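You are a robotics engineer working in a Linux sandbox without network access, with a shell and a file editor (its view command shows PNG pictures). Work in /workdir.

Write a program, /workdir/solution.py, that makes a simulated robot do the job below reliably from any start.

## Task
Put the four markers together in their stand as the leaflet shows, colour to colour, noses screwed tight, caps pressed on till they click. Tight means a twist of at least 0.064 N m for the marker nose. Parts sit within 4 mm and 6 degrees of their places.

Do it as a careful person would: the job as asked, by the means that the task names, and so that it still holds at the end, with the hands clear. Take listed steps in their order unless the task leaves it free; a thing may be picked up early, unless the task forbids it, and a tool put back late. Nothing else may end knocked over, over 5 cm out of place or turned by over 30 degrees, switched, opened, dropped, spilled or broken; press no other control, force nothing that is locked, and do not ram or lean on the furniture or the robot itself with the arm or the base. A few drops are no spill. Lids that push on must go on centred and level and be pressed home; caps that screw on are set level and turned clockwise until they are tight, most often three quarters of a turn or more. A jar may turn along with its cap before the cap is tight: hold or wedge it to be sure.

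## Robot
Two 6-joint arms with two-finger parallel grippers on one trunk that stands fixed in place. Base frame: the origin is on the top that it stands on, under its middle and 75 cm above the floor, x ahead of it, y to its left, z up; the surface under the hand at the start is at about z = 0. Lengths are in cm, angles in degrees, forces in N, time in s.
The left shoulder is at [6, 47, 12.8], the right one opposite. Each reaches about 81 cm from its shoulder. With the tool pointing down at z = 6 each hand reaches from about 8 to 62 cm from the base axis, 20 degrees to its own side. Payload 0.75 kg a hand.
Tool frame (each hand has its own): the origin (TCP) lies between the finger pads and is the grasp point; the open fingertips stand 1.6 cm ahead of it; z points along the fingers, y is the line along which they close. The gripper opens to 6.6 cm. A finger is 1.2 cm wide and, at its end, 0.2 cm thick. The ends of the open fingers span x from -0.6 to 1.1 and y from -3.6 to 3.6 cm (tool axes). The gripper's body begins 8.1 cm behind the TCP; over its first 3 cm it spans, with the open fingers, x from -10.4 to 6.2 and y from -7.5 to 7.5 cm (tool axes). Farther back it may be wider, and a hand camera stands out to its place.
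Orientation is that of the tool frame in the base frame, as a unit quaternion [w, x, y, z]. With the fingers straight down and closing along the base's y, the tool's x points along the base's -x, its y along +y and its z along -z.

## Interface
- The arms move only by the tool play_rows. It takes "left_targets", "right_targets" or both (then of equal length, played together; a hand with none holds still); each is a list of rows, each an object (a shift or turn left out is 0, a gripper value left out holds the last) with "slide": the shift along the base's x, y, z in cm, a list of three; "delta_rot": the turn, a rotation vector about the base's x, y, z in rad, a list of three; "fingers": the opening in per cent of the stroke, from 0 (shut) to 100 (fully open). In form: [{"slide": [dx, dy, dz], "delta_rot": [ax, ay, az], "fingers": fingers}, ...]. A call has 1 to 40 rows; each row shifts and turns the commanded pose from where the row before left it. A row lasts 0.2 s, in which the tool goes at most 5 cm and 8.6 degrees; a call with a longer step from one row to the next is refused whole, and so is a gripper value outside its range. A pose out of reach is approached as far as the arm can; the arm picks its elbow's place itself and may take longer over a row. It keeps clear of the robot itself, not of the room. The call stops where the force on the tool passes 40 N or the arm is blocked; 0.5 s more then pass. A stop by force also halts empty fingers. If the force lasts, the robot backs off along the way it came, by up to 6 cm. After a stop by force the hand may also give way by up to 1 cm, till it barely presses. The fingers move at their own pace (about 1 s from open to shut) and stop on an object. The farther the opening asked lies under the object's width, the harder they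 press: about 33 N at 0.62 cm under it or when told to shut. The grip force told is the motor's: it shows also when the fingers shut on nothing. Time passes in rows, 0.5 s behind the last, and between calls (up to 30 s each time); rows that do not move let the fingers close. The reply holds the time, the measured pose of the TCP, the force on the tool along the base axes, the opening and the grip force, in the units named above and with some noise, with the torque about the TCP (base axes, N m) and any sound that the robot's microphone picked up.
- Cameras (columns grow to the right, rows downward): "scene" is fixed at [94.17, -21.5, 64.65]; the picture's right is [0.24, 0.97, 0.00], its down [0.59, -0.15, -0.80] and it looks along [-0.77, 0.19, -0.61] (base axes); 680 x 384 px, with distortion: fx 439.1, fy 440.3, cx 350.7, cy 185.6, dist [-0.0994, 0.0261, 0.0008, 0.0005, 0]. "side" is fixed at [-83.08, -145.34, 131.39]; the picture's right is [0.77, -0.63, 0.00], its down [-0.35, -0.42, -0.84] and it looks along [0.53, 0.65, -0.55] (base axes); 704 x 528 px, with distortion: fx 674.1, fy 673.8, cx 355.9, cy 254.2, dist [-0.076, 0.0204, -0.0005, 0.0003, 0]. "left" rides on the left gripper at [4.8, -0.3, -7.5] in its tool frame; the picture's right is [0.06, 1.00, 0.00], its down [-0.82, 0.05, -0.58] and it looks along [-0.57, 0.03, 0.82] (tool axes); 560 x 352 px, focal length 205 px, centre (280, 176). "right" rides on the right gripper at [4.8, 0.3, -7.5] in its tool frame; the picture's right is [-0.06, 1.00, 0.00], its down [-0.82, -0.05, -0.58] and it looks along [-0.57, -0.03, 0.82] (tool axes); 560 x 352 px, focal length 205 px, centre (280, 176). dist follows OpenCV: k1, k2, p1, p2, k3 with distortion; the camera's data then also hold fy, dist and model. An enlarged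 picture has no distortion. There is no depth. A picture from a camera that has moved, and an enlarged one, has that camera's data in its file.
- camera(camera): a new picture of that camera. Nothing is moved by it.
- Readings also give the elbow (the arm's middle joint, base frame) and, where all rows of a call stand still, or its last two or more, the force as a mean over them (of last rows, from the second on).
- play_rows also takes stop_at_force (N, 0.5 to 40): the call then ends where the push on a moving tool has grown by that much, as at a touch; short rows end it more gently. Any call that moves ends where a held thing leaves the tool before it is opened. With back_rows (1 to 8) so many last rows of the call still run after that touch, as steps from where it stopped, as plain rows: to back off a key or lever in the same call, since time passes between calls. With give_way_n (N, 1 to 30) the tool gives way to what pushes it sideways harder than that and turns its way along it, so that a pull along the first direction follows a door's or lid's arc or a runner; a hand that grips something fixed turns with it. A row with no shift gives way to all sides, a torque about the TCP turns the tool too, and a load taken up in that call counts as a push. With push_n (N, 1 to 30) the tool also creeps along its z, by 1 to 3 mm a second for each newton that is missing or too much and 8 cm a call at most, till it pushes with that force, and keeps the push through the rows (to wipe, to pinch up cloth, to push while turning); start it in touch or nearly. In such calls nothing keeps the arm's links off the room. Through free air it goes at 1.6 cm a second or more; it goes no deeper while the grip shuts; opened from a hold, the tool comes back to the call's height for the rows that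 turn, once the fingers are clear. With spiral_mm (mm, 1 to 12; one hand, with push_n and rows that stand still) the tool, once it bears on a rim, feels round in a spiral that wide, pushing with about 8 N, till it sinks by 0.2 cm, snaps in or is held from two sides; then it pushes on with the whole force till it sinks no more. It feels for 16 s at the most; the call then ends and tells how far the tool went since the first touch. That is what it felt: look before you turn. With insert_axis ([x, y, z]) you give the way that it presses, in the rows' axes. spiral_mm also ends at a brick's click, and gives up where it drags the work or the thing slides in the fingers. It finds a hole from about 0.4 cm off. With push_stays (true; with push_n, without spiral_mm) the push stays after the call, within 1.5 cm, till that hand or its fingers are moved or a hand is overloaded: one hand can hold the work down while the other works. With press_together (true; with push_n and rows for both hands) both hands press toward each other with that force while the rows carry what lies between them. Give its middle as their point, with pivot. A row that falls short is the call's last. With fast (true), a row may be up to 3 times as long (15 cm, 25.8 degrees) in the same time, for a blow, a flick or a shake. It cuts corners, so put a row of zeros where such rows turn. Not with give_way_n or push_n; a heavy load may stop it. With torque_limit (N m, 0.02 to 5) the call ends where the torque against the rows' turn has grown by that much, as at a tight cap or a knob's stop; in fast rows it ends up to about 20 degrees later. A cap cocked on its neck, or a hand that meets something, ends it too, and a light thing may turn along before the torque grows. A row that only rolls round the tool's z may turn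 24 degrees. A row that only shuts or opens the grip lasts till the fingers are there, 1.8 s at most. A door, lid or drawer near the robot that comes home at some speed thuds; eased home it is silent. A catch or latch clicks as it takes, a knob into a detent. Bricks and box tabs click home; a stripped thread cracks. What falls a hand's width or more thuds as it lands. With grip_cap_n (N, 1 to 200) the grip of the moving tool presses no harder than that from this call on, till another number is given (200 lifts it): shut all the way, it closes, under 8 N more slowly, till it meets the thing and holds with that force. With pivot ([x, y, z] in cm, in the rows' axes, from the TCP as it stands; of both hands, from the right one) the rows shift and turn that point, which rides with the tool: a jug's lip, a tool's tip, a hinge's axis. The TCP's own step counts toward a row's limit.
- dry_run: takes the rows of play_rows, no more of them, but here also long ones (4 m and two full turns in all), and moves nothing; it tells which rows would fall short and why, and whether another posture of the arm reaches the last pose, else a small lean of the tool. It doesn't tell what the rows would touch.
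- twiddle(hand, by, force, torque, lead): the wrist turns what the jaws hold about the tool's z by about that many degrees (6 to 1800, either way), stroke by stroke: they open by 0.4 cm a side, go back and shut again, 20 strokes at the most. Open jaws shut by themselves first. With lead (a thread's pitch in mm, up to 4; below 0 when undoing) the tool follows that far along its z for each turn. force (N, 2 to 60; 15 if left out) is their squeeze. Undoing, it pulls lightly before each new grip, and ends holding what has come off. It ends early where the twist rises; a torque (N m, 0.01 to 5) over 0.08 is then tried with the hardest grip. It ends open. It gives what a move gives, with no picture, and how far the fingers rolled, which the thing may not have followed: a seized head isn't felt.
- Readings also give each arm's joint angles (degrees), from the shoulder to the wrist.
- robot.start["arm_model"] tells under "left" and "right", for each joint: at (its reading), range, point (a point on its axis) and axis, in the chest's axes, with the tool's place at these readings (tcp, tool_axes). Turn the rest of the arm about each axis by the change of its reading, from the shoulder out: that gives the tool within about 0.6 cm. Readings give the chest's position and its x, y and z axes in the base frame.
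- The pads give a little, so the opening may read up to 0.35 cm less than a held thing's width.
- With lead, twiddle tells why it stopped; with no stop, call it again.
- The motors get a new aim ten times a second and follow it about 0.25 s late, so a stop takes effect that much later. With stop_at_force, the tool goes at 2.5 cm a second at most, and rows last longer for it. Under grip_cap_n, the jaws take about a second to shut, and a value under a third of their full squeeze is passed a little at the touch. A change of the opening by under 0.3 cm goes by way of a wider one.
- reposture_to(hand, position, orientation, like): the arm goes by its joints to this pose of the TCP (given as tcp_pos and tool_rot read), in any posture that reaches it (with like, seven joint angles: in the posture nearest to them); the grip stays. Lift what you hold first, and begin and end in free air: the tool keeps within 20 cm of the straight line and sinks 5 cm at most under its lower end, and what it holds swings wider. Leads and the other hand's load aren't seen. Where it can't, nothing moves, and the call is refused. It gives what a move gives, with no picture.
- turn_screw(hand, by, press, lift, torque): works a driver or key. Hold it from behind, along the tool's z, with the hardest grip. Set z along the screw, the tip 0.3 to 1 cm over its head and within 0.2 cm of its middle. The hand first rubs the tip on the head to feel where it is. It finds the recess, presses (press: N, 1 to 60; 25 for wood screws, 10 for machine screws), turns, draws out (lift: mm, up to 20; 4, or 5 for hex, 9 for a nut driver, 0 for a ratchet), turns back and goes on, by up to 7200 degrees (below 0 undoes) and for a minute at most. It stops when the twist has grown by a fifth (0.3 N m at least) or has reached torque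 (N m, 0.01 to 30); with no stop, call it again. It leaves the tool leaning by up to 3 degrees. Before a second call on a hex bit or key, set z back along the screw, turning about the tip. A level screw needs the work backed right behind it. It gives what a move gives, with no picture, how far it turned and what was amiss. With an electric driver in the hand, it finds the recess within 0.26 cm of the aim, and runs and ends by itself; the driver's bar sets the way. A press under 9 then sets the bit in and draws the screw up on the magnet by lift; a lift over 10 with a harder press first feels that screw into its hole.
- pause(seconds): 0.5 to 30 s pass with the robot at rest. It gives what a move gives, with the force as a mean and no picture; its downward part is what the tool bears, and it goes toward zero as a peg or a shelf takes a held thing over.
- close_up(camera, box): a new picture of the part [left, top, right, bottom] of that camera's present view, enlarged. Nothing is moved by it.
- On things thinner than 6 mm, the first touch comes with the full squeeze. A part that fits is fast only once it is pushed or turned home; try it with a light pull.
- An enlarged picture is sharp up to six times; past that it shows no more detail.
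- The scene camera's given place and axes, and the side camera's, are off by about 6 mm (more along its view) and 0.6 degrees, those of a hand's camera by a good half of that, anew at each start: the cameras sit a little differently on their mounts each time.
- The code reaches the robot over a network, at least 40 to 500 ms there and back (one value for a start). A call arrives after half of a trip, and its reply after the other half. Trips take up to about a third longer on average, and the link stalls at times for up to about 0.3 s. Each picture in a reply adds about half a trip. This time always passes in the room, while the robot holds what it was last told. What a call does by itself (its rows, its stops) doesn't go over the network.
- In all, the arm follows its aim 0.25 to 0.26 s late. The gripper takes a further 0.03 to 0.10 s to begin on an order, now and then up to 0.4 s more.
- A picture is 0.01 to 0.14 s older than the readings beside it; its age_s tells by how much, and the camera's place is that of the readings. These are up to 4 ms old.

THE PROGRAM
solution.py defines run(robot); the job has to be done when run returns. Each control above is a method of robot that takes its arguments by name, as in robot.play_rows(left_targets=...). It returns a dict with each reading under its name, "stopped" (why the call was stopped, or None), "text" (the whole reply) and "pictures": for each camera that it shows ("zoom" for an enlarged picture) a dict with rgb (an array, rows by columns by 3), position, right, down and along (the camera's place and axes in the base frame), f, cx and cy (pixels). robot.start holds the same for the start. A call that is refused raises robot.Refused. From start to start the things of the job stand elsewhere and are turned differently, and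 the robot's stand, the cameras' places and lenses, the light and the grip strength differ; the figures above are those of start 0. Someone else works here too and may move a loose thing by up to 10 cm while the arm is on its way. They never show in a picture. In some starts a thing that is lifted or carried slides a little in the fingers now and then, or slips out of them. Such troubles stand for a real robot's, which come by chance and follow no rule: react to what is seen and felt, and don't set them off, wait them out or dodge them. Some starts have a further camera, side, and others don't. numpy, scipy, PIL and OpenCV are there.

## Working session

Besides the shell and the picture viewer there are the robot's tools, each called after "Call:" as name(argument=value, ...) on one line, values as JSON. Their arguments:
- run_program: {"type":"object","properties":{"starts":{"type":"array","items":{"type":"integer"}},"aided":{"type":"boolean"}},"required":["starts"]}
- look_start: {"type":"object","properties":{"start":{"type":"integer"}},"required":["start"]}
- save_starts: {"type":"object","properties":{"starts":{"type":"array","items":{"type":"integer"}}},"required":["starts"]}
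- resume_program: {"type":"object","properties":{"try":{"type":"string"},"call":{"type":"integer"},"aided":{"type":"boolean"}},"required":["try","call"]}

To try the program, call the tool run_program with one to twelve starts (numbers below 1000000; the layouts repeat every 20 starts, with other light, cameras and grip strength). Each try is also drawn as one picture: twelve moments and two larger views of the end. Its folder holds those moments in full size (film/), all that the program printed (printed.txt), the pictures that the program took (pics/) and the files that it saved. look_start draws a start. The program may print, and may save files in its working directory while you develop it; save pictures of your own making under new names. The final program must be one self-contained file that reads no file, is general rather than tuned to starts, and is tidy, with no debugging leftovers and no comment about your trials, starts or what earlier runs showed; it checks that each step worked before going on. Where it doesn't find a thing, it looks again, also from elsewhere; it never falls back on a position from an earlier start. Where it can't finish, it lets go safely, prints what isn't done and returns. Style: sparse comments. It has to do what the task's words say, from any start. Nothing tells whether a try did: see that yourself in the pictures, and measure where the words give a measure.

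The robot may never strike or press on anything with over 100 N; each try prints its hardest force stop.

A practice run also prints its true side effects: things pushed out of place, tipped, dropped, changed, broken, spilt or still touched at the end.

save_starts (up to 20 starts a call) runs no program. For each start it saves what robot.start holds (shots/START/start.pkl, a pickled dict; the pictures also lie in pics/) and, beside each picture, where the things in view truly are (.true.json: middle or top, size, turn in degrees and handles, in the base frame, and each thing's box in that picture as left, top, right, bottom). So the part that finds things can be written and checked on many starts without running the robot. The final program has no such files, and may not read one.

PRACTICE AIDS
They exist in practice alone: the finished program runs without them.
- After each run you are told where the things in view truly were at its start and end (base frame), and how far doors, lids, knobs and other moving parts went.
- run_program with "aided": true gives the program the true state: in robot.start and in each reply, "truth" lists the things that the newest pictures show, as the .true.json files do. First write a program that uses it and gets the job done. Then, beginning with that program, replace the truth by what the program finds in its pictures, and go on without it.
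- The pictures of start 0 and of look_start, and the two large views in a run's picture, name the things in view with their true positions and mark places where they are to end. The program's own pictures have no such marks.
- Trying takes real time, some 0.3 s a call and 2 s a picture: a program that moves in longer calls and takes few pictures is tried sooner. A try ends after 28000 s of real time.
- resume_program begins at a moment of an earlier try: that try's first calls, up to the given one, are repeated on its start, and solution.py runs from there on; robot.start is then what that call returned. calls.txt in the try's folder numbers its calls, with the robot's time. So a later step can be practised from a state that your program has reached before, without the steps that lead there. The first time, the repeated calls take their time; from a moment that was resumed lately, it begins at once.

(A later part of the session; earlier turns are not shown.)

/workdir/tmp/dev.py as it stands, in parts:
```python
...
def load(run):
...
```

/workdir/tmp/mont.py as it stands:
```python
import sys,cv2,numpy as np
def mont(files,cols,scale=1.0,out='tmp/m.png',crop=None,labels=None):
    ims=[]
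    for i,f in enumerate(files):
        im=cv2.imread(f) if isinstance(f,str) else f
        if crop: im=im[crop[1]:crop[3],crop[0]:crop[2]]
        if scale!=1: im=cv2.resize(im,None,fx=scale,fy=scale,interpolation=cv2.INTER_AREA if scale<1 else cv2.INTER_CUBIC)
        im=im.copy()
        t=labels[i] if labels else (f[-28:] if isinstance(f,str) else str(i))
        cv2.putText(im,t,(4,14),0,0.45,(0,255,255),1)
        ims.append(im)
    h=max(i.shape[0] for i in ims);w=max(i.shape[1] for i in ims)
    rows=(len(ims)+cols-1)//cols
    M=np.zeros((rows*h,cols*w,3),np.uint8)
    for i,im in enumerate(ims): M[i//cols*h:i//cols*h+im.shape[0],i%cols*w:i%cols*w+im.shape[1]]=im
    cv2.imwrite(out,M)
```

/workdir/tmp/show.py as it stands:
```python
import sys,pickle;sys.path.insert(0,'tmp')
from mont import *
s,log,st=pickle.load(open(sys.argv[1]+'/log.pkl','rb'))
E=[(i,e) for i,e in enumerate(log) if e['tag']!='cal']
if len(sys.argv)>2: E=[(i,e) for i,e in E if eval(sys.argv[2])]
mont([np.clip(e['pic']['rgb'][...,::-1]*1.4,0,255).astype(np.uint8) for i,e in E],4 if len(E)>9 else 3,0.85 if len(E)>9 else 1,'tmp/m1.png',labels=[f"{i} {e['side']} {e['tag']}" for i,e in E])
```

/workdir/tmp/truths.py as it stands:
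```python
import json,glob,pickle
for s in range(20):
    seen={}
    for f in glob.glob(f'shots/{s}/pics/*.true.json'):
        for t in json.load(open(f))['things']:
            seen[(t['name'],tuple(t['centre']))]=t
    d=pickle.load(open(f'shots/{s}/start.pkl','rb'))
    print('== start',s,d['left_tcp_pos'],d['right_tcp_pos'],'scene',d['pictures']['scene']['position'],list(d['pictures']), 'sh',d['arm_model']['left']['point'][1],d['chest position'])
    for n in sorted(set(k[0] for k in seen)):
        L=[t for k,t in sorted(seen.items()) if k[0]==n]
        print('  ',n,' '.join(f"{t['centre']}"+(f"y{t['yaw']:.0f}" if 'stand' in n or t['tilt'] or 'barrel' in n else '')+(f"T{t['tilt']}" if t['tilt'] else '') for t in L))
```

```bash
cd /workdir; python3 tmp/truths.py; ls shots/0 shots/0/pics; cat shots/0/pics/*scene*.true.json | head -c 2500
```

```text
== start 0 [33.42, 11.05, 22.35] [32.08, -14.56, 22.43] scene [ 94.17 -21.5   64.65] ['scene', 'right', 'left', 'side'] sh [6.0, 47.0, 0.0] [-0.0, -0.01, 12.79]
   ink cartridge [25.3, 22.0, 6.1] [31.1, 22.0, 6.1] [36.9, 22.0, 6.1] [42.7, 22.0, 6.1]
   marker barrel [25.3, 29.0, 5.6]y-90 [31.1, 29.0, 5.6]y-90 [36.9, 29.0, 5.6]y-90 [42.7, 29.0, 5.6]y-90
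   marker nose [19.5, 8.6, 3.0] [20.1, -22.7, 3.0] [29.4, -20.0, 3.8] [46.6, -9.1, 3.0]
   marker stand [27.9, 2.9, 1.9]y-94
   nib cap [14.2, -26.1, 2.0] [18.1, -8.6, 2.0] [41.3, -35.6, 2.0]
== start 1 [32.49, 13.72, 22.51] [31.21, -16.43, 22.51] scene [  1.56 -28.88 101.22] ['scene', 'right', 'left', 'side'] sh [6.0, 47.0, 0.0] [0.0, 0.0, 12.8]
   ink cartridge [25.3, 17.0, 6.1] [31.1, 17.0, 6.1] [36.9, 17.0, 6.1] [42.7, 17.0, 6.1]
   marker barrel [25.3, 24.0, 5.6]y-90 [31.1, 24.0, 5.6]y-90 [36.9, 24.0, 5.6]y-90 [42.7, 24.0, 5.6]y-90
   marker nose [23.3, -36.1, 3.0] [32.4, -13.7, 3.0] [45.2, -42.6, 1.1]y42T108 [53.4, -27.8, 3.0]
   marker stand [23.8, 2.1, 1.9]y-27
   nib cap [36.7, -13.2, 2.0] [38.0, -32.8, 2.8] [45.2, 2.4, 2.0]
== start 2 [33.75, 10.21, 22.45] [35.78, -21.37, 22.56] scene [  9.4  -12.51 107.47] ['scene', 'right', 'left', 'side'] sh [6.0, 47.0, 0.0] [0.01, 0.0, 12.81]
   ink cartridge [20.3, 22.0, 6.1] [26.1, 22.0, 6.1] [31.9, 22.0, 6.1] [37.7, 22.0, 6.1]
   marker barrel [20.3, 29.0, 5.6]y-90 [26.1, 29.0, 5.6]y-90 [31.9, 29.0, 5.6]y-90 [37.7, 29.0, 5.6]y-90
   marker nose [13.0, -19.1, 3.0] [20.3, -32.1, 3.0] [22.1, -16.7, 3.8] [47.4, -30.7, 3.0]
   marker stand [27.5, 0.6, 1.9]y97
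   nib cap [16.7, 3.1, 2.0] [40.4, -16.3, 2.8] [45.7, -36.3, 2.0]
== start 3 [32.92, 12.53, 27.2] [33.61, -10.68, 22.39] scene [ 63.87   3.3  100.8 ] ['scene', 'right', 'left', 'side'] sh [6.0, 47.0, 0.0] [-0.01, -0.0, 12.8]
   ink cartridge [30.3, 27.0, 6.1] [36.1, 27.0, 6.1] [41.9, 27.0, 6.1] [47.7, 27.0, 6.1]
   marker barrel [30.3, 34.0, 5.6]y-90 [36.1, 34.0, 5.6]y-90 [41.9, 34.0, 5.6]y-90 [47.7, 34.0, 5.6]y-90
   marker nose [21.7, -19.7, 3.0] [34.6, -34.8, 3.0] [45.1, -6.7, 3.0] [58.5, -21.2, 3.0]
   marker stand [24.0, 5.8, 1.9]y144
   nib cap [25.0, -6.0, 1.1]y-98T90 [42.7, 1.7, 2.0] [48.2, -0.6, 2.0]
== start 4 [27.26, 9.44, 28.04] [26.82, -10.73, 27.44] scene [ 51.26  19.44 102.54] ['scene', 'right', 'left', 'side'] sh [6.0, 47.0, 0.0] [-0.01, 0.01, 12.82]
   ink cartridge [29.5, 27.0, 6.1] [35.3, 27.0, 6.1] [41.1, 27.1, 6.1] [46.9, 27.1, 6.1]
   marker barrel [29.4, 34.0, 5.6]y-89 [35.2, 34.0, 5.6]y-89 [41.0, 34.1, 5.6]y-89 [46.8, 34.1, 5.6]y-89
   marker nose [18.0, -19.0, 1.1]y46T108 [29.5, -8.2, 3.0] [38.5, -33.7, 3.0] [46.1, 13.2, 3.0]
   marker stand [35.4, 0.3, 1.9]y0
   nib cap [31.8, -21.8, 2.8] [38.7, -8.2, 2.0] [46.5, -32.7, 2.0]
== start 5 [34.04, 9.21, 22.47] [32.92, -12.69, 24.68] scene [ 52.65  -2.2  138.92] ['scene', 'right', 'left', 'side'] sh [6.0, 47.0, 0.0] [0.0, -0.0, 12.79]
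   ink cartridge [25.3, 22.0, 6.1] [31.1, 22.0, 6.1] [36.9, 22.0, 6.1] [42.7, 22.0, 6.1]
   marker barrel [25.3, 29.0, 5.6]y-90 [31.1, 29.0, 5.6]y-90 [36.9, 29.0, 5.6]y-90 [42.7, 29.0, 5.6]y-90
   marker nose [25.5, -34.2, 3.0] [28.0, -27.5, 3.8] [35.7, -30.9, 3.0] [45.2, 0.1, 3.0]
   marker stand [27.3, -4.3, 1.9]y-180
   nib cap [37.6, 13.0, 2.0] [39.0, -23.8, 2.8] [53.4, -30.6, 2.0]
== start 6 [33.48, 11.0, 22.35] [32.98, -12.58, 22.39] scene [-24.37  -0.49 134.53] ['scene', 'right', 'left', 'side'] sh [6.0, 47.0, 0.0] [-0.01, -0.0, 12.78]
   ink cartridge [20.3, 17.0, 6.1] [26.1, 17.0, 6.1] [31.9, 17.0, 6.1] [37.7, 17.0, 6.1]
   marker barrel [20.3, 24.0, 5.6]y-90 [26.1, 24.0, 5.6]y-90 [31.9, 24.0, 5.6]y-90 [37.7, 24.0, 5.6]y-90
   marker nose [13.2, -7.9, 3.0] [29.8, -40.5, 1.1]y-8T107 [33.1, -11.9, 3.0] [41.8, -13.8, 3.0]
   marker stand [23.3, -3.9, 1.9]y-96
   nib cap [43.2, -6.5, 2.0] [45.1, -27.9, 2.0] [48.3, -36.6, 2.0]
== start 7 [34.13, 8.74, 26.01] [35.41, -21.89, 22.49] scene [ -2.2  -11.86  98.86] ['scene', 'right', 'left', 'side'] sh [6.0, 47.0, 0.0] [-0.01, -0.02, 12.81]
   ink cartridge [30.4, 17.2, 6.1] [36.2, 17.1, 6.1] [42.0, 17.1, 6.1] [47.8, 17.1, 6.1]
   marker barrel [30.5, 24.2, 5.6]y-90 [36.3, 24.1, 5.6]y-90 [42.1, 24.1, 5.6]y-90 [47.9, 24.1, 5.6]y-90
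   marker nose [22.5, 0.8, 3.0] [22.6, -5.0, 3.0] [24.4, -20.6, 3.0] [55.6, -28.0, 3.0]
   marker stand [33.9, -3.6, 1.9]y-89
   nib cap [34.6, -20.4, 2.8] [42.9, -9.6, 2.0] [44.8, -24.0, 2.8]
== start 8 [32.97, 12.4, 22.51] [31.81, -15.22, 22.54] scene [  9.02 -34.08  96.3 ] ['scene', 'right', 'left', 'side'] sh [6.0, 47.0, 0.0] [-0.02, 0.01, 12.8]
   ink cartridge [30.3, 17.0, 6.1] [36.1, 17.0, 6.1] [41.9, 17.0, 6.1] [47.7, 17.0, 6.1]
   marker barrel [30.3, 24.0, 5.6]y-90 [36.1, 24.0, 5.6]y-90 [41.9, 24.0, 5.6]y-90 [47.7, 24.0, 5.6]y-90
   marker nose [23.0, -19.7, 3.0] [45.3, 0.7, 3.0] [46.1, -29.1, 3.8] [51.6, 5.6, 3.0]
   marker stand [22.2, -3.0, 1.9]y35
   nib cap [25.3, -39.7, 2.0] [32.2, -35.0, 1.1]y177T90 [50.4, -10.6, 2.0]
== start 9 [31.65, 15.62, 25.89] [32.88, -12.74, 22.47] scene [ 46.86   1.64 138.46] ['scene', 'right', 'left', 'side'] sh [6.0, 47.0, 0.0] [-0.01, -0.01, 12.8]
   ink cartridge [25.3, 22.0, 6.1] [31.1, 22.0, 6.1] [36.9, 22.0, 6.1] [42.7, 22.0, 6.1]
   marker barrel [25.3, 29.0, 5.6]y-90 [31.1, 29.0, 5.6]y-90 [36.9, 29.0, 5.6]y-90 [42.7, 29.0, 5.6]y-90
   marker nose [17.2, -23.3, 3.0] [34.4, -20.0, 3.8] [39.8, -22.6, 3.8] [40.6, -7.3, 3.0]
   marker stand [31.6, 6.6, 1.9]y-175
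   nib cap [19.0, -10.2, 2.0] [35.5, -7.0, 2.0] [51.6, -22.3, 2.0]
== start 10 [35.82, 21.49, 22.55] [33.59, -10.62, 22.45] scene [ 13.19 -14.85 100.92] ['scene', 'right', 'left', 'side'] sh [6.0, 47.0, 0.0] [-0.0, 0.01, 12.8]
   ink cartridge [30.3, 17.0, 6.1] [36.1, 17.0, 6.1] [41.9, 17.0, 6.1] [47.7, 17.0, 6.1]
   marker barrel [30.3, 24.0, 5.6]y-90 [36.1, 24.0, 5.6]y-90 [41.9, 24.0, 5.6]y-90 [47.7, 24.0, 5.6]y-90
   marker nose [43.2, 8.7, 3.0] [45.1, -18.2, 3.0] [48.9, 0.3, 3.0] [49.3, 8.4, 3.0]
   marker stand [33.7, -10.5, 1.9]y1
   nib cap [25.4, -18.3, 2.0] [42.8, -39.9, 2.0] [56.9, -28.2, 2.0]
== start 11 [34.12, 8.89, 22.45] [30.54, -17.74, 27.69] scene [ 66.87  -8.01 104.52] ['scene', 'right', 'left', 'side'] sh [6.0, 47.0, 0.0] [-0.01, 0.0, 12.81]
   ink cartridge [30.3, 17.0, 6.1] [36.1, 17.0, 6.1] [41.9, 17.0, 6.1] [47.7, 17.0, 6.1]
   marker barrel [30.3, 24.0, 5.6]y-90 [36.1, 24.0, 5.6]y-90 [41.9, 24.0, 5.6]y-90 [47.7, 24.0, 5.6]y-90
   marker nose [32.8, -41.2, 3.0] [33.8, 9.8, 3.0] [44.1, -28.9, 3.8] [49.5, -30.9, 3.8]
   marker stand [35.2, 0.2, 1.9]y173
   nib cap [25.2, -40.0, 2.0] [31.2, -14.5, 2.0] [32.4, -22.7, 2.8]
== start 12 [36.8, 19.56, 22.5] [27.49, -8.7, 26.69] scene [ 43.42  -0.51 142.46] ['scene', 'right', 'left', 'side'] sh [6.0, 47.0, 0.0] [-0.01, -0.01, 12.8]
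   ink cartridge [29.7, 27.0, 6.1] [35.5, 27.0, 6.1] [41.3, 27.1, 6.1] [47.1, 27.1, 6.1]
   marker barrel [29.7, 34.0, 5.6]y-90 [35.5, 34.0, 5.6]y-90 [41.3, 34.1, 5.6]y-90 [47.1, 34.1, 5.6]y-90
   marker nose [18.5, 1.0, 3.0] [34.1, -33.5, 3.0] [43.0, -0.4, 3.0] [49.4, 0.7, 3.0]
   marker stand [32.7, 7.6, 1.9]y101
   nib cap [22.9, -20.9, 2.0] [48.9, -25.6, 2.0] [52.2, -30.4, 2.0]
== start 13 [36.19, 32.38, 29.14] [28.8, 0.34, 22.27] scene [ -5.89  10.56 102.85] ['scene', 'right', 'left', 'side'] sh [6.0, 47.0, 0.0] [0.01, 0.0, 12.8]
   ink cartridge [20.3, 27.0, 6.1] [26.1, 27.0, 6.1] [31.9, 27.0, 6.1] [37.7, 27.0, 6.1]
   marker barrel [20.3, 34.0, 5.6]y-90 [26.1, 34.0, 5.6]y-90 [31.9, 34.0, 5.6]y-90 [37.7, 34.0, 5.6]y-90
   marker nose [15.7, -28.8, 3.0] [28.7, -2.9, 3.0] [35.1, -18.6, 3.8] [44.3, -18.7, 3.0]
   marker stand [15.6, 12.4, 1.9]y10
   nib cap [12.6, -0.5, 2.0] [31.2, -31.1, 2.0] [35.1, -4.4, 2.0]
== start 14 [38.14, 46.22, 28.22] [28.92, -0.48, 22.47] scene [ -9.33  13.61 107.7 ] ['scene', 'right', 'left', 'side'] sh [6.0, 47.0, 0.0] [-0.02, 0.0, 12.81]
   ink cartridge [25.3, 27.0, 6.1] [31.1, 27.0, 6.1] [36.9, 27.0, 6.1] [42.7, 27.0, 6.1]
   marker barrel [25.3, 34.0, 5.6]y-90 [31.1, 34.0, 5.6]y-90 [36.9, 34.0, 5.6]y-90 [42.7, 34.0, 5.6]y-90
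   marker nose [16.1, -13.5, 1.1]y-127T108 [23.9, 0.5, 3.0] [45.0, 12.6, 3.0] [49.6, -32.0, 3.0]
   marker stand [20.7, 13.7, 1.9]y-165
   nib cap [20.2, -24.8, 1.1]y-32T90 [29.8, -2.0, 2.0] [45.2, 4.4, 2.0]
== start 15 [30.27, 18.27, 28.95] [26.26, -11.92, 28.32] scene [  0.77 -21.78 101.  ] ['scene', 'right', 'left', 'side'] sh [6.0, 47.0, 0.0] [0.01, 0.01, 12.8]
   ink cartridge [25.3, 22.0, 6.1] [31.1, 22.0, 6.1] [36.9, 22.0, 6.1] [42.7, 22.0, 6.1]
   marker barrel [25.3, 29.0, 5.6]y-90 [31.1, 29.0, 5.6]y-90 [36.9, 29.0, 5.6]y-90 [42.7, 29.0, 5.6]y-90
   marker nose [18.2, -3.0, 3.0] [22.2, -26.9, 3.8] [36.5, -37.8, 3.0] [37.0, -32.4, 3.0]
   marker stand [21.0, 9.2, 1.9]y-165
   nib cap [17.9, -17.2, 2.0] [29.2, -26.2, 2.8] [40.1, -23.6, 2.8]
== start 16 [32.55, 13.66, 27.33] [31.79, -15.28, 22.54] scene [ -6.7    6.02 100.56] ['scene', 'right', 'left', 'side'] sh [6.0, 47.0, 0.0] [0.0, -0.02, 12.8]
   ink cartridge [20.3, 22.0, 6.1] [26.1, 22.0, 6.1] [31.9, 22.0, 6.1] [37.7, 22.0, 6.1]
   marker barrel [20.3, 29.0, 5.6]y-90 [26.1, 29.0, 5.6]y-90 [31.9, 29.0, 5.6]y-90 [37.7, 29.0, 5.6]y-90
   marker nose [19.5, -10.5, 3.0] [23.6, -25.6, 3.8] [35.9, -32.4, 3.0] [46.7, -25.4, 3.0]
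   marker stand [23.2, 6.7, 1.9]y16
   nib cap [28.9, -16.1, 2.8] [32.6, -7.3, 2.0] [34.0, -24.8, 2.8]
== start 17 [32.1, 14.7, 27.3] [31.34, -16.0, 22.53] scene [ 47.41 -18.2  102.9 ] ['scene', 'right', 'left', 'side'] sh [6.0, 47.0, 0.0] [-0.0, -0.0, 12.79]
   ink cartridge [30.3, 17.0, 6.1] [36.1, 17.0, 6.1] [41.9, 17.0, 6.1] [47.7, 17.0, 6.1]
   marker barrel [30.3, 24.0, 5.6]y-90 [36.1, 24.0, 5.6]y-90 [41.9, 24.0, 5.6]y-90 [47.7, 24.0, 5.6]y-90
   marker nose [22.6, -28.5, 3.0] [39.0, 7.1, 3.0] [39.5, -19.4, 3.8] [46.8, -10.0, 3.0]
   marker stand [28.6, -4.5, 1.9]y160
   nib cap [26.5, -23.3, 2.8] [52.6, -24.4, 1.2]y102T90 [56.8, -32.2, 2.0]
== start 18 [35.75, 21.5, 22.54] [33.25, -11.74, 22.44] scene [-14.09   8.6  100.25] ['scene', 'right', 'left', 'side'] sh [6.0, 47.0, 0.0] [0.01, -0.01, 12.82]
   ink cartridge [20.3, 22.0, 6.1] [26.1, 22.0, 6.1] [31.9, 22.0, 6.1] [37.7, 22.0, 6.1]
   marker barrel [20.3, 29.0, 5.6]y-90 [26.1, 29.0, 5.6]y-90 [31.9, 29.0, 5.6]y-90 [37.7, 29.0, 5.6]y-90
   marker nose [13.3, -20.7, 3.0] [30.2, -10.1, 3.0] [38.4, 12.3, 3.0] [38.9, -16.1, 3.8]
   marker stand [26.1, 1.4, 1.9]y-174
   nib cap [18.6, -31.0, 1.1]y-178T90 [20.4, -15.4, 2.8] [35.8, -23.1, 2.8]
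== start 19 [37.72, 28.52, 22.48] [27.53, -8.43, 26.46] scene [ 26.4    9.09 108.04] ['scene', 'right', 'left', 'side'] sh [6.0, 47.0, 0.0] [0.0, 0.0, 12.8]
   ink cartridge [20.6, 22.1, 6.1] [26.4, 22.0, 6.1] [32.2, 21.8, 6.1] [38.0, 21.7, 6.1]
   marker barrel [20.8, 29.1, 5.6]y-91 [26.6, 29.0, 5.6]y-91 [32.4, 28.8, 5.6]y-91 [38.2, 28.7, 5.6]y-91
   marker nose [14.7, 7.9, 3.0] [29.5, -40.6, 3.0] [33.5, -32.9, 3.0] [33.5, -1.5, 3.0]
   marker stand [24.5, 1.4, 1.9]y-95
   nib cap [15.8, -9.9, 2.0] [36.5, 14.6, 2.0] [39.9, 9.7, 2.0]
shots/0:
pics
start.pkl

shots/0/pics:
000_left.json
000_left.png
000_left.true.json
000_right.json
000_right.png
000_right.true.json
000_scene.json
000_scene.png
000_scene.true.json
000_side.json
000_side.png
000_side.true.json
{"time_s": 0.0, "things": [{"name": "marker stand", "centre": [27.9, 2.9, 1.9], "size": [27.0, 8.0, 3.7], "yaw": -94.0, "tilt": 0, "foot_top_z": [0.0, 3.7], "box": [327, 196, 459, 249]}, {"name": "marker barrel", "centre": [36.9, 29.0, 5.6], "size": [2.3, 2.2, 9.5], "yaw": -90.0, "tilt": 0, "foot_top_z": [0.8, 10.3], "box": [517, 194, 536, 230]}, {"name": "ink cartridge", "centre": [31.1, 22.0, 6.1], "size": [1.4, 1.4, 10.6], "yaw": -90.0, "tilt": 0, "foot_top_z": [0.8, 11.4], "box": [476, 179, 490, 217]}, {"name": "marker barrel", "centre": [25.3, 29.0, 5.6], "size": [2.3, 2.2, 9.5], "yaw": -90.0, "tilt": 0, "foot_top_z": [0.8, 10.3], "box": [490, 163, 507, 196]}, {"name": "ink cartridge", "centre": [42.7, 22.0, 6.1], "size": [1.4, 1.4, 10.6], "yaw": -90.0, "tilt": 0, "foot_top_z": [0.8, 11.4], "box": [503, 216, 519, 254]}, {"name": "marker barrel", "centre": [42.7, 29.0, 5.6], "size": [2.3, 2.2, 9.5], "yaw": -90.0, "tilt": 0, "foot_top_z": [0.8, 10.3], "box": [531, 211, 552, 249]}, {"name": "ink cartridge", "centre":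 [25.3, 22.0, 6.1], "size": [1.4, 1.4, 10.6], "yaw": -90.0, "tilt": 0, "foot_top_z": [0.8, 11.4], "box": [465, 164, 477, 200]}, {"name": "marker barrel", "centre": [31.1, 29.0, 5.6], "size": [2.3, 2.2, 9.5], "yaw": -90.0, "tilt": 0, "foot_top_z": [0.8, 10.3], "box": [503, 177, 520, 212]}, {"name": "ink cartridge", "centre": [36.9, 22.0, 6.1], "size": [1.4, 1.4, 10.6], "yaw": -90.0, "tilt": 0, "foot_top_z": [0.8, 11.4], "box": [489, 196, 504, 235]}, {"name": "marker nose", "centre": [20.1, -22.7, 3.0], "size": [2.6, 2.5, 6.0], "yaw": -129.0, "tilt": 0, "foot_top_z": [0.0, 6.0], "box": [263, 205, 277, 229]}, {"name": "nib cap", "centre": [18.1, -8.6, 2.0], "size": [2.4, 2.3, 4.0], "yaw": -71.0, "tilt": 0, "foot_top_z": [0.0, 4.0], "box": [325, 193, 335, 213]}, {"name": "marker nose", "centre": [19.5, 8.6, 3.0], "size": [2.6, 2.5, 6.0], "yaw": 70.0, "tilt": 0, "foot_top_z": [0.0, 6.0], "box": [398, 180, 410, 203]}, {"name": "nib cap", "centre": [41.3, -35.6, 2.0], "size": [2.4, 2.3, 4.0], "yaw": -1.0, "tilt": 0, "foot_top_z": [0.0, 4.0], "box": [200, 296, 219, 321]}, {"name": "marker nose", "centre": [46.6, -9.1, 3.0], "size": [2.6, 2.5, 6.0], "yaw": -130.0, "tilt": 0, "foot_top_z": [0.0, 6.0], "box": [353, 287, 368, 314]}, {"name": "nib cap", "centre": [14.2, -26.1, 2.0], "size": [2.4, 2.3, 4.0], "yaw": -147.0, "tilt": 0, "foot_top_z": [0.0, 4.0], "box": [246, 195, 259, 215]}, {"name": "marker nose", "centre": [29.4, -20.0, 3.8], "size": [2.6, 
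```

View /workdir/start0/pics/000_scene.png

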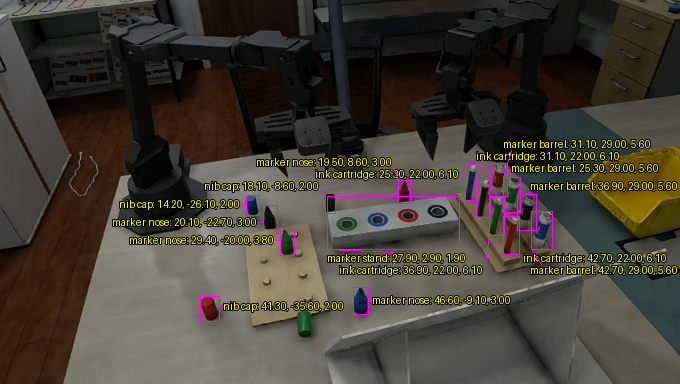

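View /workdir/runs/006_start0/film.png

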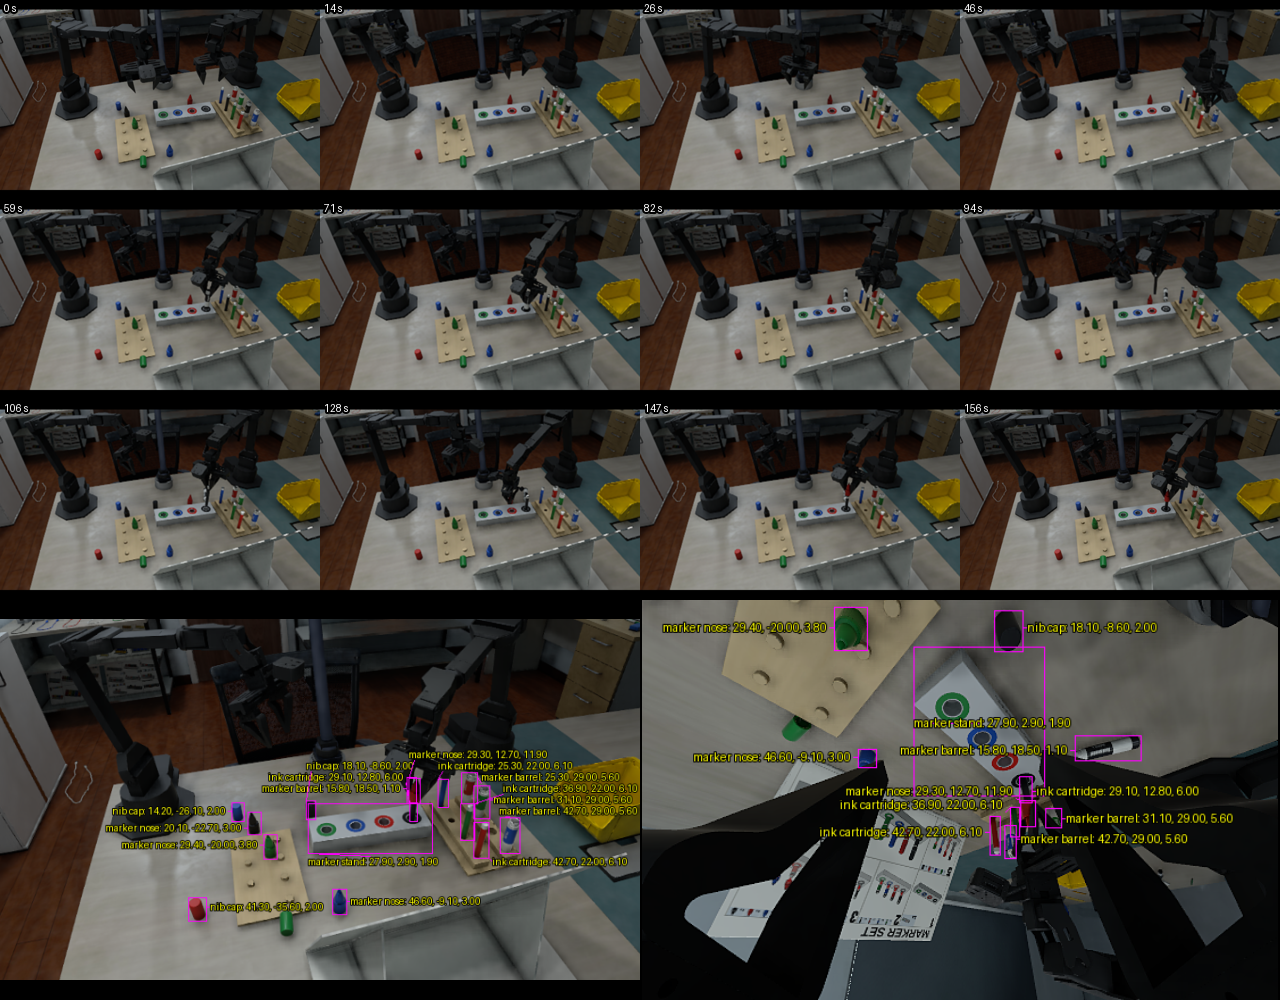

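```bash
cd /workdir; python3 - <<'E'
import json,glob,collections
S=collections.defaultdict(set)
for s in range(20):
    for f in glob.glob(f'shots/{s}/pics/*.true.json'):
        for t in json.load(open(f))['things']:
            if not t['tilt']: S[t['name']].add(tuple(t['size']))
for k,v in S.items(): print(k,v)
E
cat tmp/t3.py; ls runs/003_start6 runs/003_start6/pics | head -70; tail -30 runs/006_start0/printed.txt | cut -c1-250
```

```text
marker stand {(27.0, 8.0, 3.7)}
marker barrel {(2.3, 2.2, 9.5)}
ink cartridge {(1.4, 1.4, 10.6)}
marker nose {(2.6, 2.5, 6.0)}
nib cap {(2.4, 2.3, 4.0)}
exec(open('tmp/dev.py').read())
A,st,view,log=load('006_start0');ims=[]
for kind,idx,z in(('barrel',(11,13),7.68),('cartridge',(21,23),9.87),('nose',(30,),2.0)):
    V=[view(i) for i in idx];p,R=A['left'].pose();b=Part(kind,'black',p+z*R[:,2],-R[:,2])
    b.sunk=[(z-1.7,20)] if kind!='nose' else []
    print(refine([(V[0],None)],[(b,stiffness(.5,3))],(25,20,14,10,6,4,3,2))[:2],(b.o-p)@R,b.axis@R/DEG)
    if len(V)>1: print(refine([(V[1],None)],[(b,stiffness(.1,.3))],(8,6,4,3,2))[:2],(b.o-p)@R,b.axis@R/DEG)
    b.sunk=[]
    for v in V: ims.append(draw(v,[b],3,gain=1.6)[:,400:1100])
v=view(13);b=Part('barrel','g',[31.1,29,.8]);c=Part('cartridge','r',[42.7,22,.8])
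for x in(b,c): x.sunk=[(-1,2.2)];print(refine([(v,None)],[(x,stiffness(.5,1))],(20,14,10,6,4,3,2))[:2],x.o,x.axis)
im=draw(v,[b,c],3,gain=1.6);ims.append(np.hstack([im[:,380:680],im[:,1280:]]))
mont(ims,3,.9,'tmp/m1.png')
runs/003_start6:
calls.txt
film
film.png
pics
printed.txt
solution.py

runs/003_start6/pics:
000_left.json
000_left.png
000_right.json
000_right.png
000_scene.json
000_scene.png
000_side.json
000_side.png
003_left.json
003_left.png
004_zoom.json
004_zoom.png
007_left.json
007_left.png
008_zoom.json
008_zoom.png
033_left.json
033_left.png
035_left.json
035_left.png
036_zoom.json
036_zoom.png
039_right.json
039_right.png
040_zoom.json
040_zoom.png
045_right.json
045_right.png
046_zoom.json
046_zoom.png
048_right.json
048_right.png
049_zoom.json
049_zoom.png
in [29.32 12.6  11.31] F [ 0.4  0.  10.4] w 2.23 12.5 T [0.17, 0.01, 0.0] []
in [29.3  12.7  10.44] F [-0.4  0.1 10.1] w 2.22 13.8 T [0.19, 0.0, 0.0] []
in [29.4  12.68  9.49] F [-0.1  0.4 10. ] w 2.28 14.2 T [0.02, -0.14, 0.0] []
in [29.47 12.6   8.61] F [ 0.6 -0.5 11.9] w 2.26 14.3 T [0.22, -0.05, -0.02] []
{'centre': [15.8, 18.5, 1.1], 'yaw': -113.0, 'tilt': 90} {'centre': [31.1, 22.0, 6.1], 'yaw': -90.0, 'tilt': 0}
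settle [ 0.01 -0.04  0.09]
down [30.96 22.14 10.81] F [0.1 0.1 2.5] w 2.99 0.0 T [0.11, 0.03, -0.04] []
grip [30.99 22.13 10.67] F [-0.2  0.   3.7] w 1.27 10.8 T [-0.07, -0.12, -0.03] []
up [31.19 21.84 23.13] F [ 0.9 -0.4 -1.4] w 1.22 15.8 T [-0.06, -0.07, -0.02] []
settle [-0.01  0.    0.05]
in [29.19 12.83 19.94] F [0.1 0.3 1.9] w 1.22 15.7 T [0.05, 0.05, -0.03] []
in [29.06 12.87 18.45] F [0.1 0.  1. ] w 1.22 15.6 T [0.1, 0.01, -0.01] []
in [29.08 12.88 17.08] F [-1.4  0.2  1.7] w 1.22 15.6 T [0.08, 0.05, -0.05] []
in [29.02 12.89 15.71] F [-0.2 -0.6  0.8] w 1.22 16.1 T [0.11, 0.02, -0.01] []
in [29.05 12.92 14.31] F [ 0.4 -1.4  2.5] w 1.22 14.6 T [0.1, 0.02, -0.02] []
in [29.02 12.96 12.84] F [ 0.5 -1.4  0.8] w 1.22 16.2 T [0.08, 0.06, 0.02] []
in [28.99 13.02 11.44] F [ 0.4 -0.6  2.3] w 1.22 15.7 T [0.1, 0.01, 0.0] []
{'centre': [15.8, 18.5, 1.1], 'yaw': -113.0, 'tilt': 90} {'centre': [29.1, 12.8, 6.0], 'yaw': -146.0, 'tilt': 0}
settle [-0.    0.01  0.1 ]
down [19.45  8.73  2.2 ] F [ 0.8 -0.5  1.4] w 4.53 0.1 T [0.11, 0.04, -0.04] []
grip [19.3   8.78  2.  ] F [-0.2  0.8  0.1] w 2.54 12.4 T [-0.08, -0.06, -0.06] []
up [19.63  8.6  20.11] F [ 0.5 -0.1 -2.3] w 2.54 13.1 T [-0.1, -0.05, 0.0] []
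settle [-0.02 -0.05  0.  ]
in [29.01 12.82 13.6 ] F [-0.2 -1.3  1.9] w 2.54 13.0 T [0.1, 0.02, 0.03] []
in [29.11 12.88 12.98] F [-0.5  0.5  1.3] w 2.54 12.3 T [0.05, 0.04, 0.03] []
in [29.08 12.92 12.42] F [ 0.7 -0.6  2.3] w 2.54 12.0 T [0.08, 0.08, 0.0] []
in [29.08 12.92 11.86] F [ 0.6 -0.6  2.1] w 2.54 12.8 T [0.08, 0.09, 0.01] []
in [29.07 12.96 11.28] F [0.2 0.2 1.3] w 2.54 12.5 T [0.05, 0.1, 0.0] []
in [29.1  12.88 10.83] F [0.9 0.3 5.1] w 2.54 13.0 T [0.06, 0.11, 0.03] []
{'centre': [15.8, 18.5, 1.1], 'yaw': -113.0, 'tilt': 90} {'centre': [29.3, 12.7, 11.9], 'yaw': 145.0, 'tilt': 0}
```

```bash
cd /workdir; python3 - <<'E'
import sys;sys.path.insert(0,'tmp')
from mont import *
import glob,numpy as np
fs=['runs/003_start6/pics/%s.png'%n for n in ('008_zoom','036_zoom','040_zoom','046_zoom','049_zoom','004_zoom')]
mont([np.clip(cv2.imread(f)*1.3,0,255).astype(np.uint8) for f in fs],3,1,'tmp/m1.png',labels=[f[-12:] for f in fs])
E
python3 tmp/show.py runs/006_start0 && cp tmp/m1.png tmp/m2.png; python3 - <<'E'
import sys;sys.path.insert(0,'/workdir/tmp')
from mont import *
import glob,numpy as np
fs=['/workdir/runs/003_start6/pics/%s.png'%n for n in ('008_zoom','036_zoom','040_zoom','046_zoom','049_zoom','004_zoom')]
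mont([np.clip(cv2.imread(f)*1.3,0,255).astype(np.uint8) for f in fs],3,1,'/workdir/tmp/m1.png',labels=[f[-12:] for f in fs])
E
```

```text
(no output)
```

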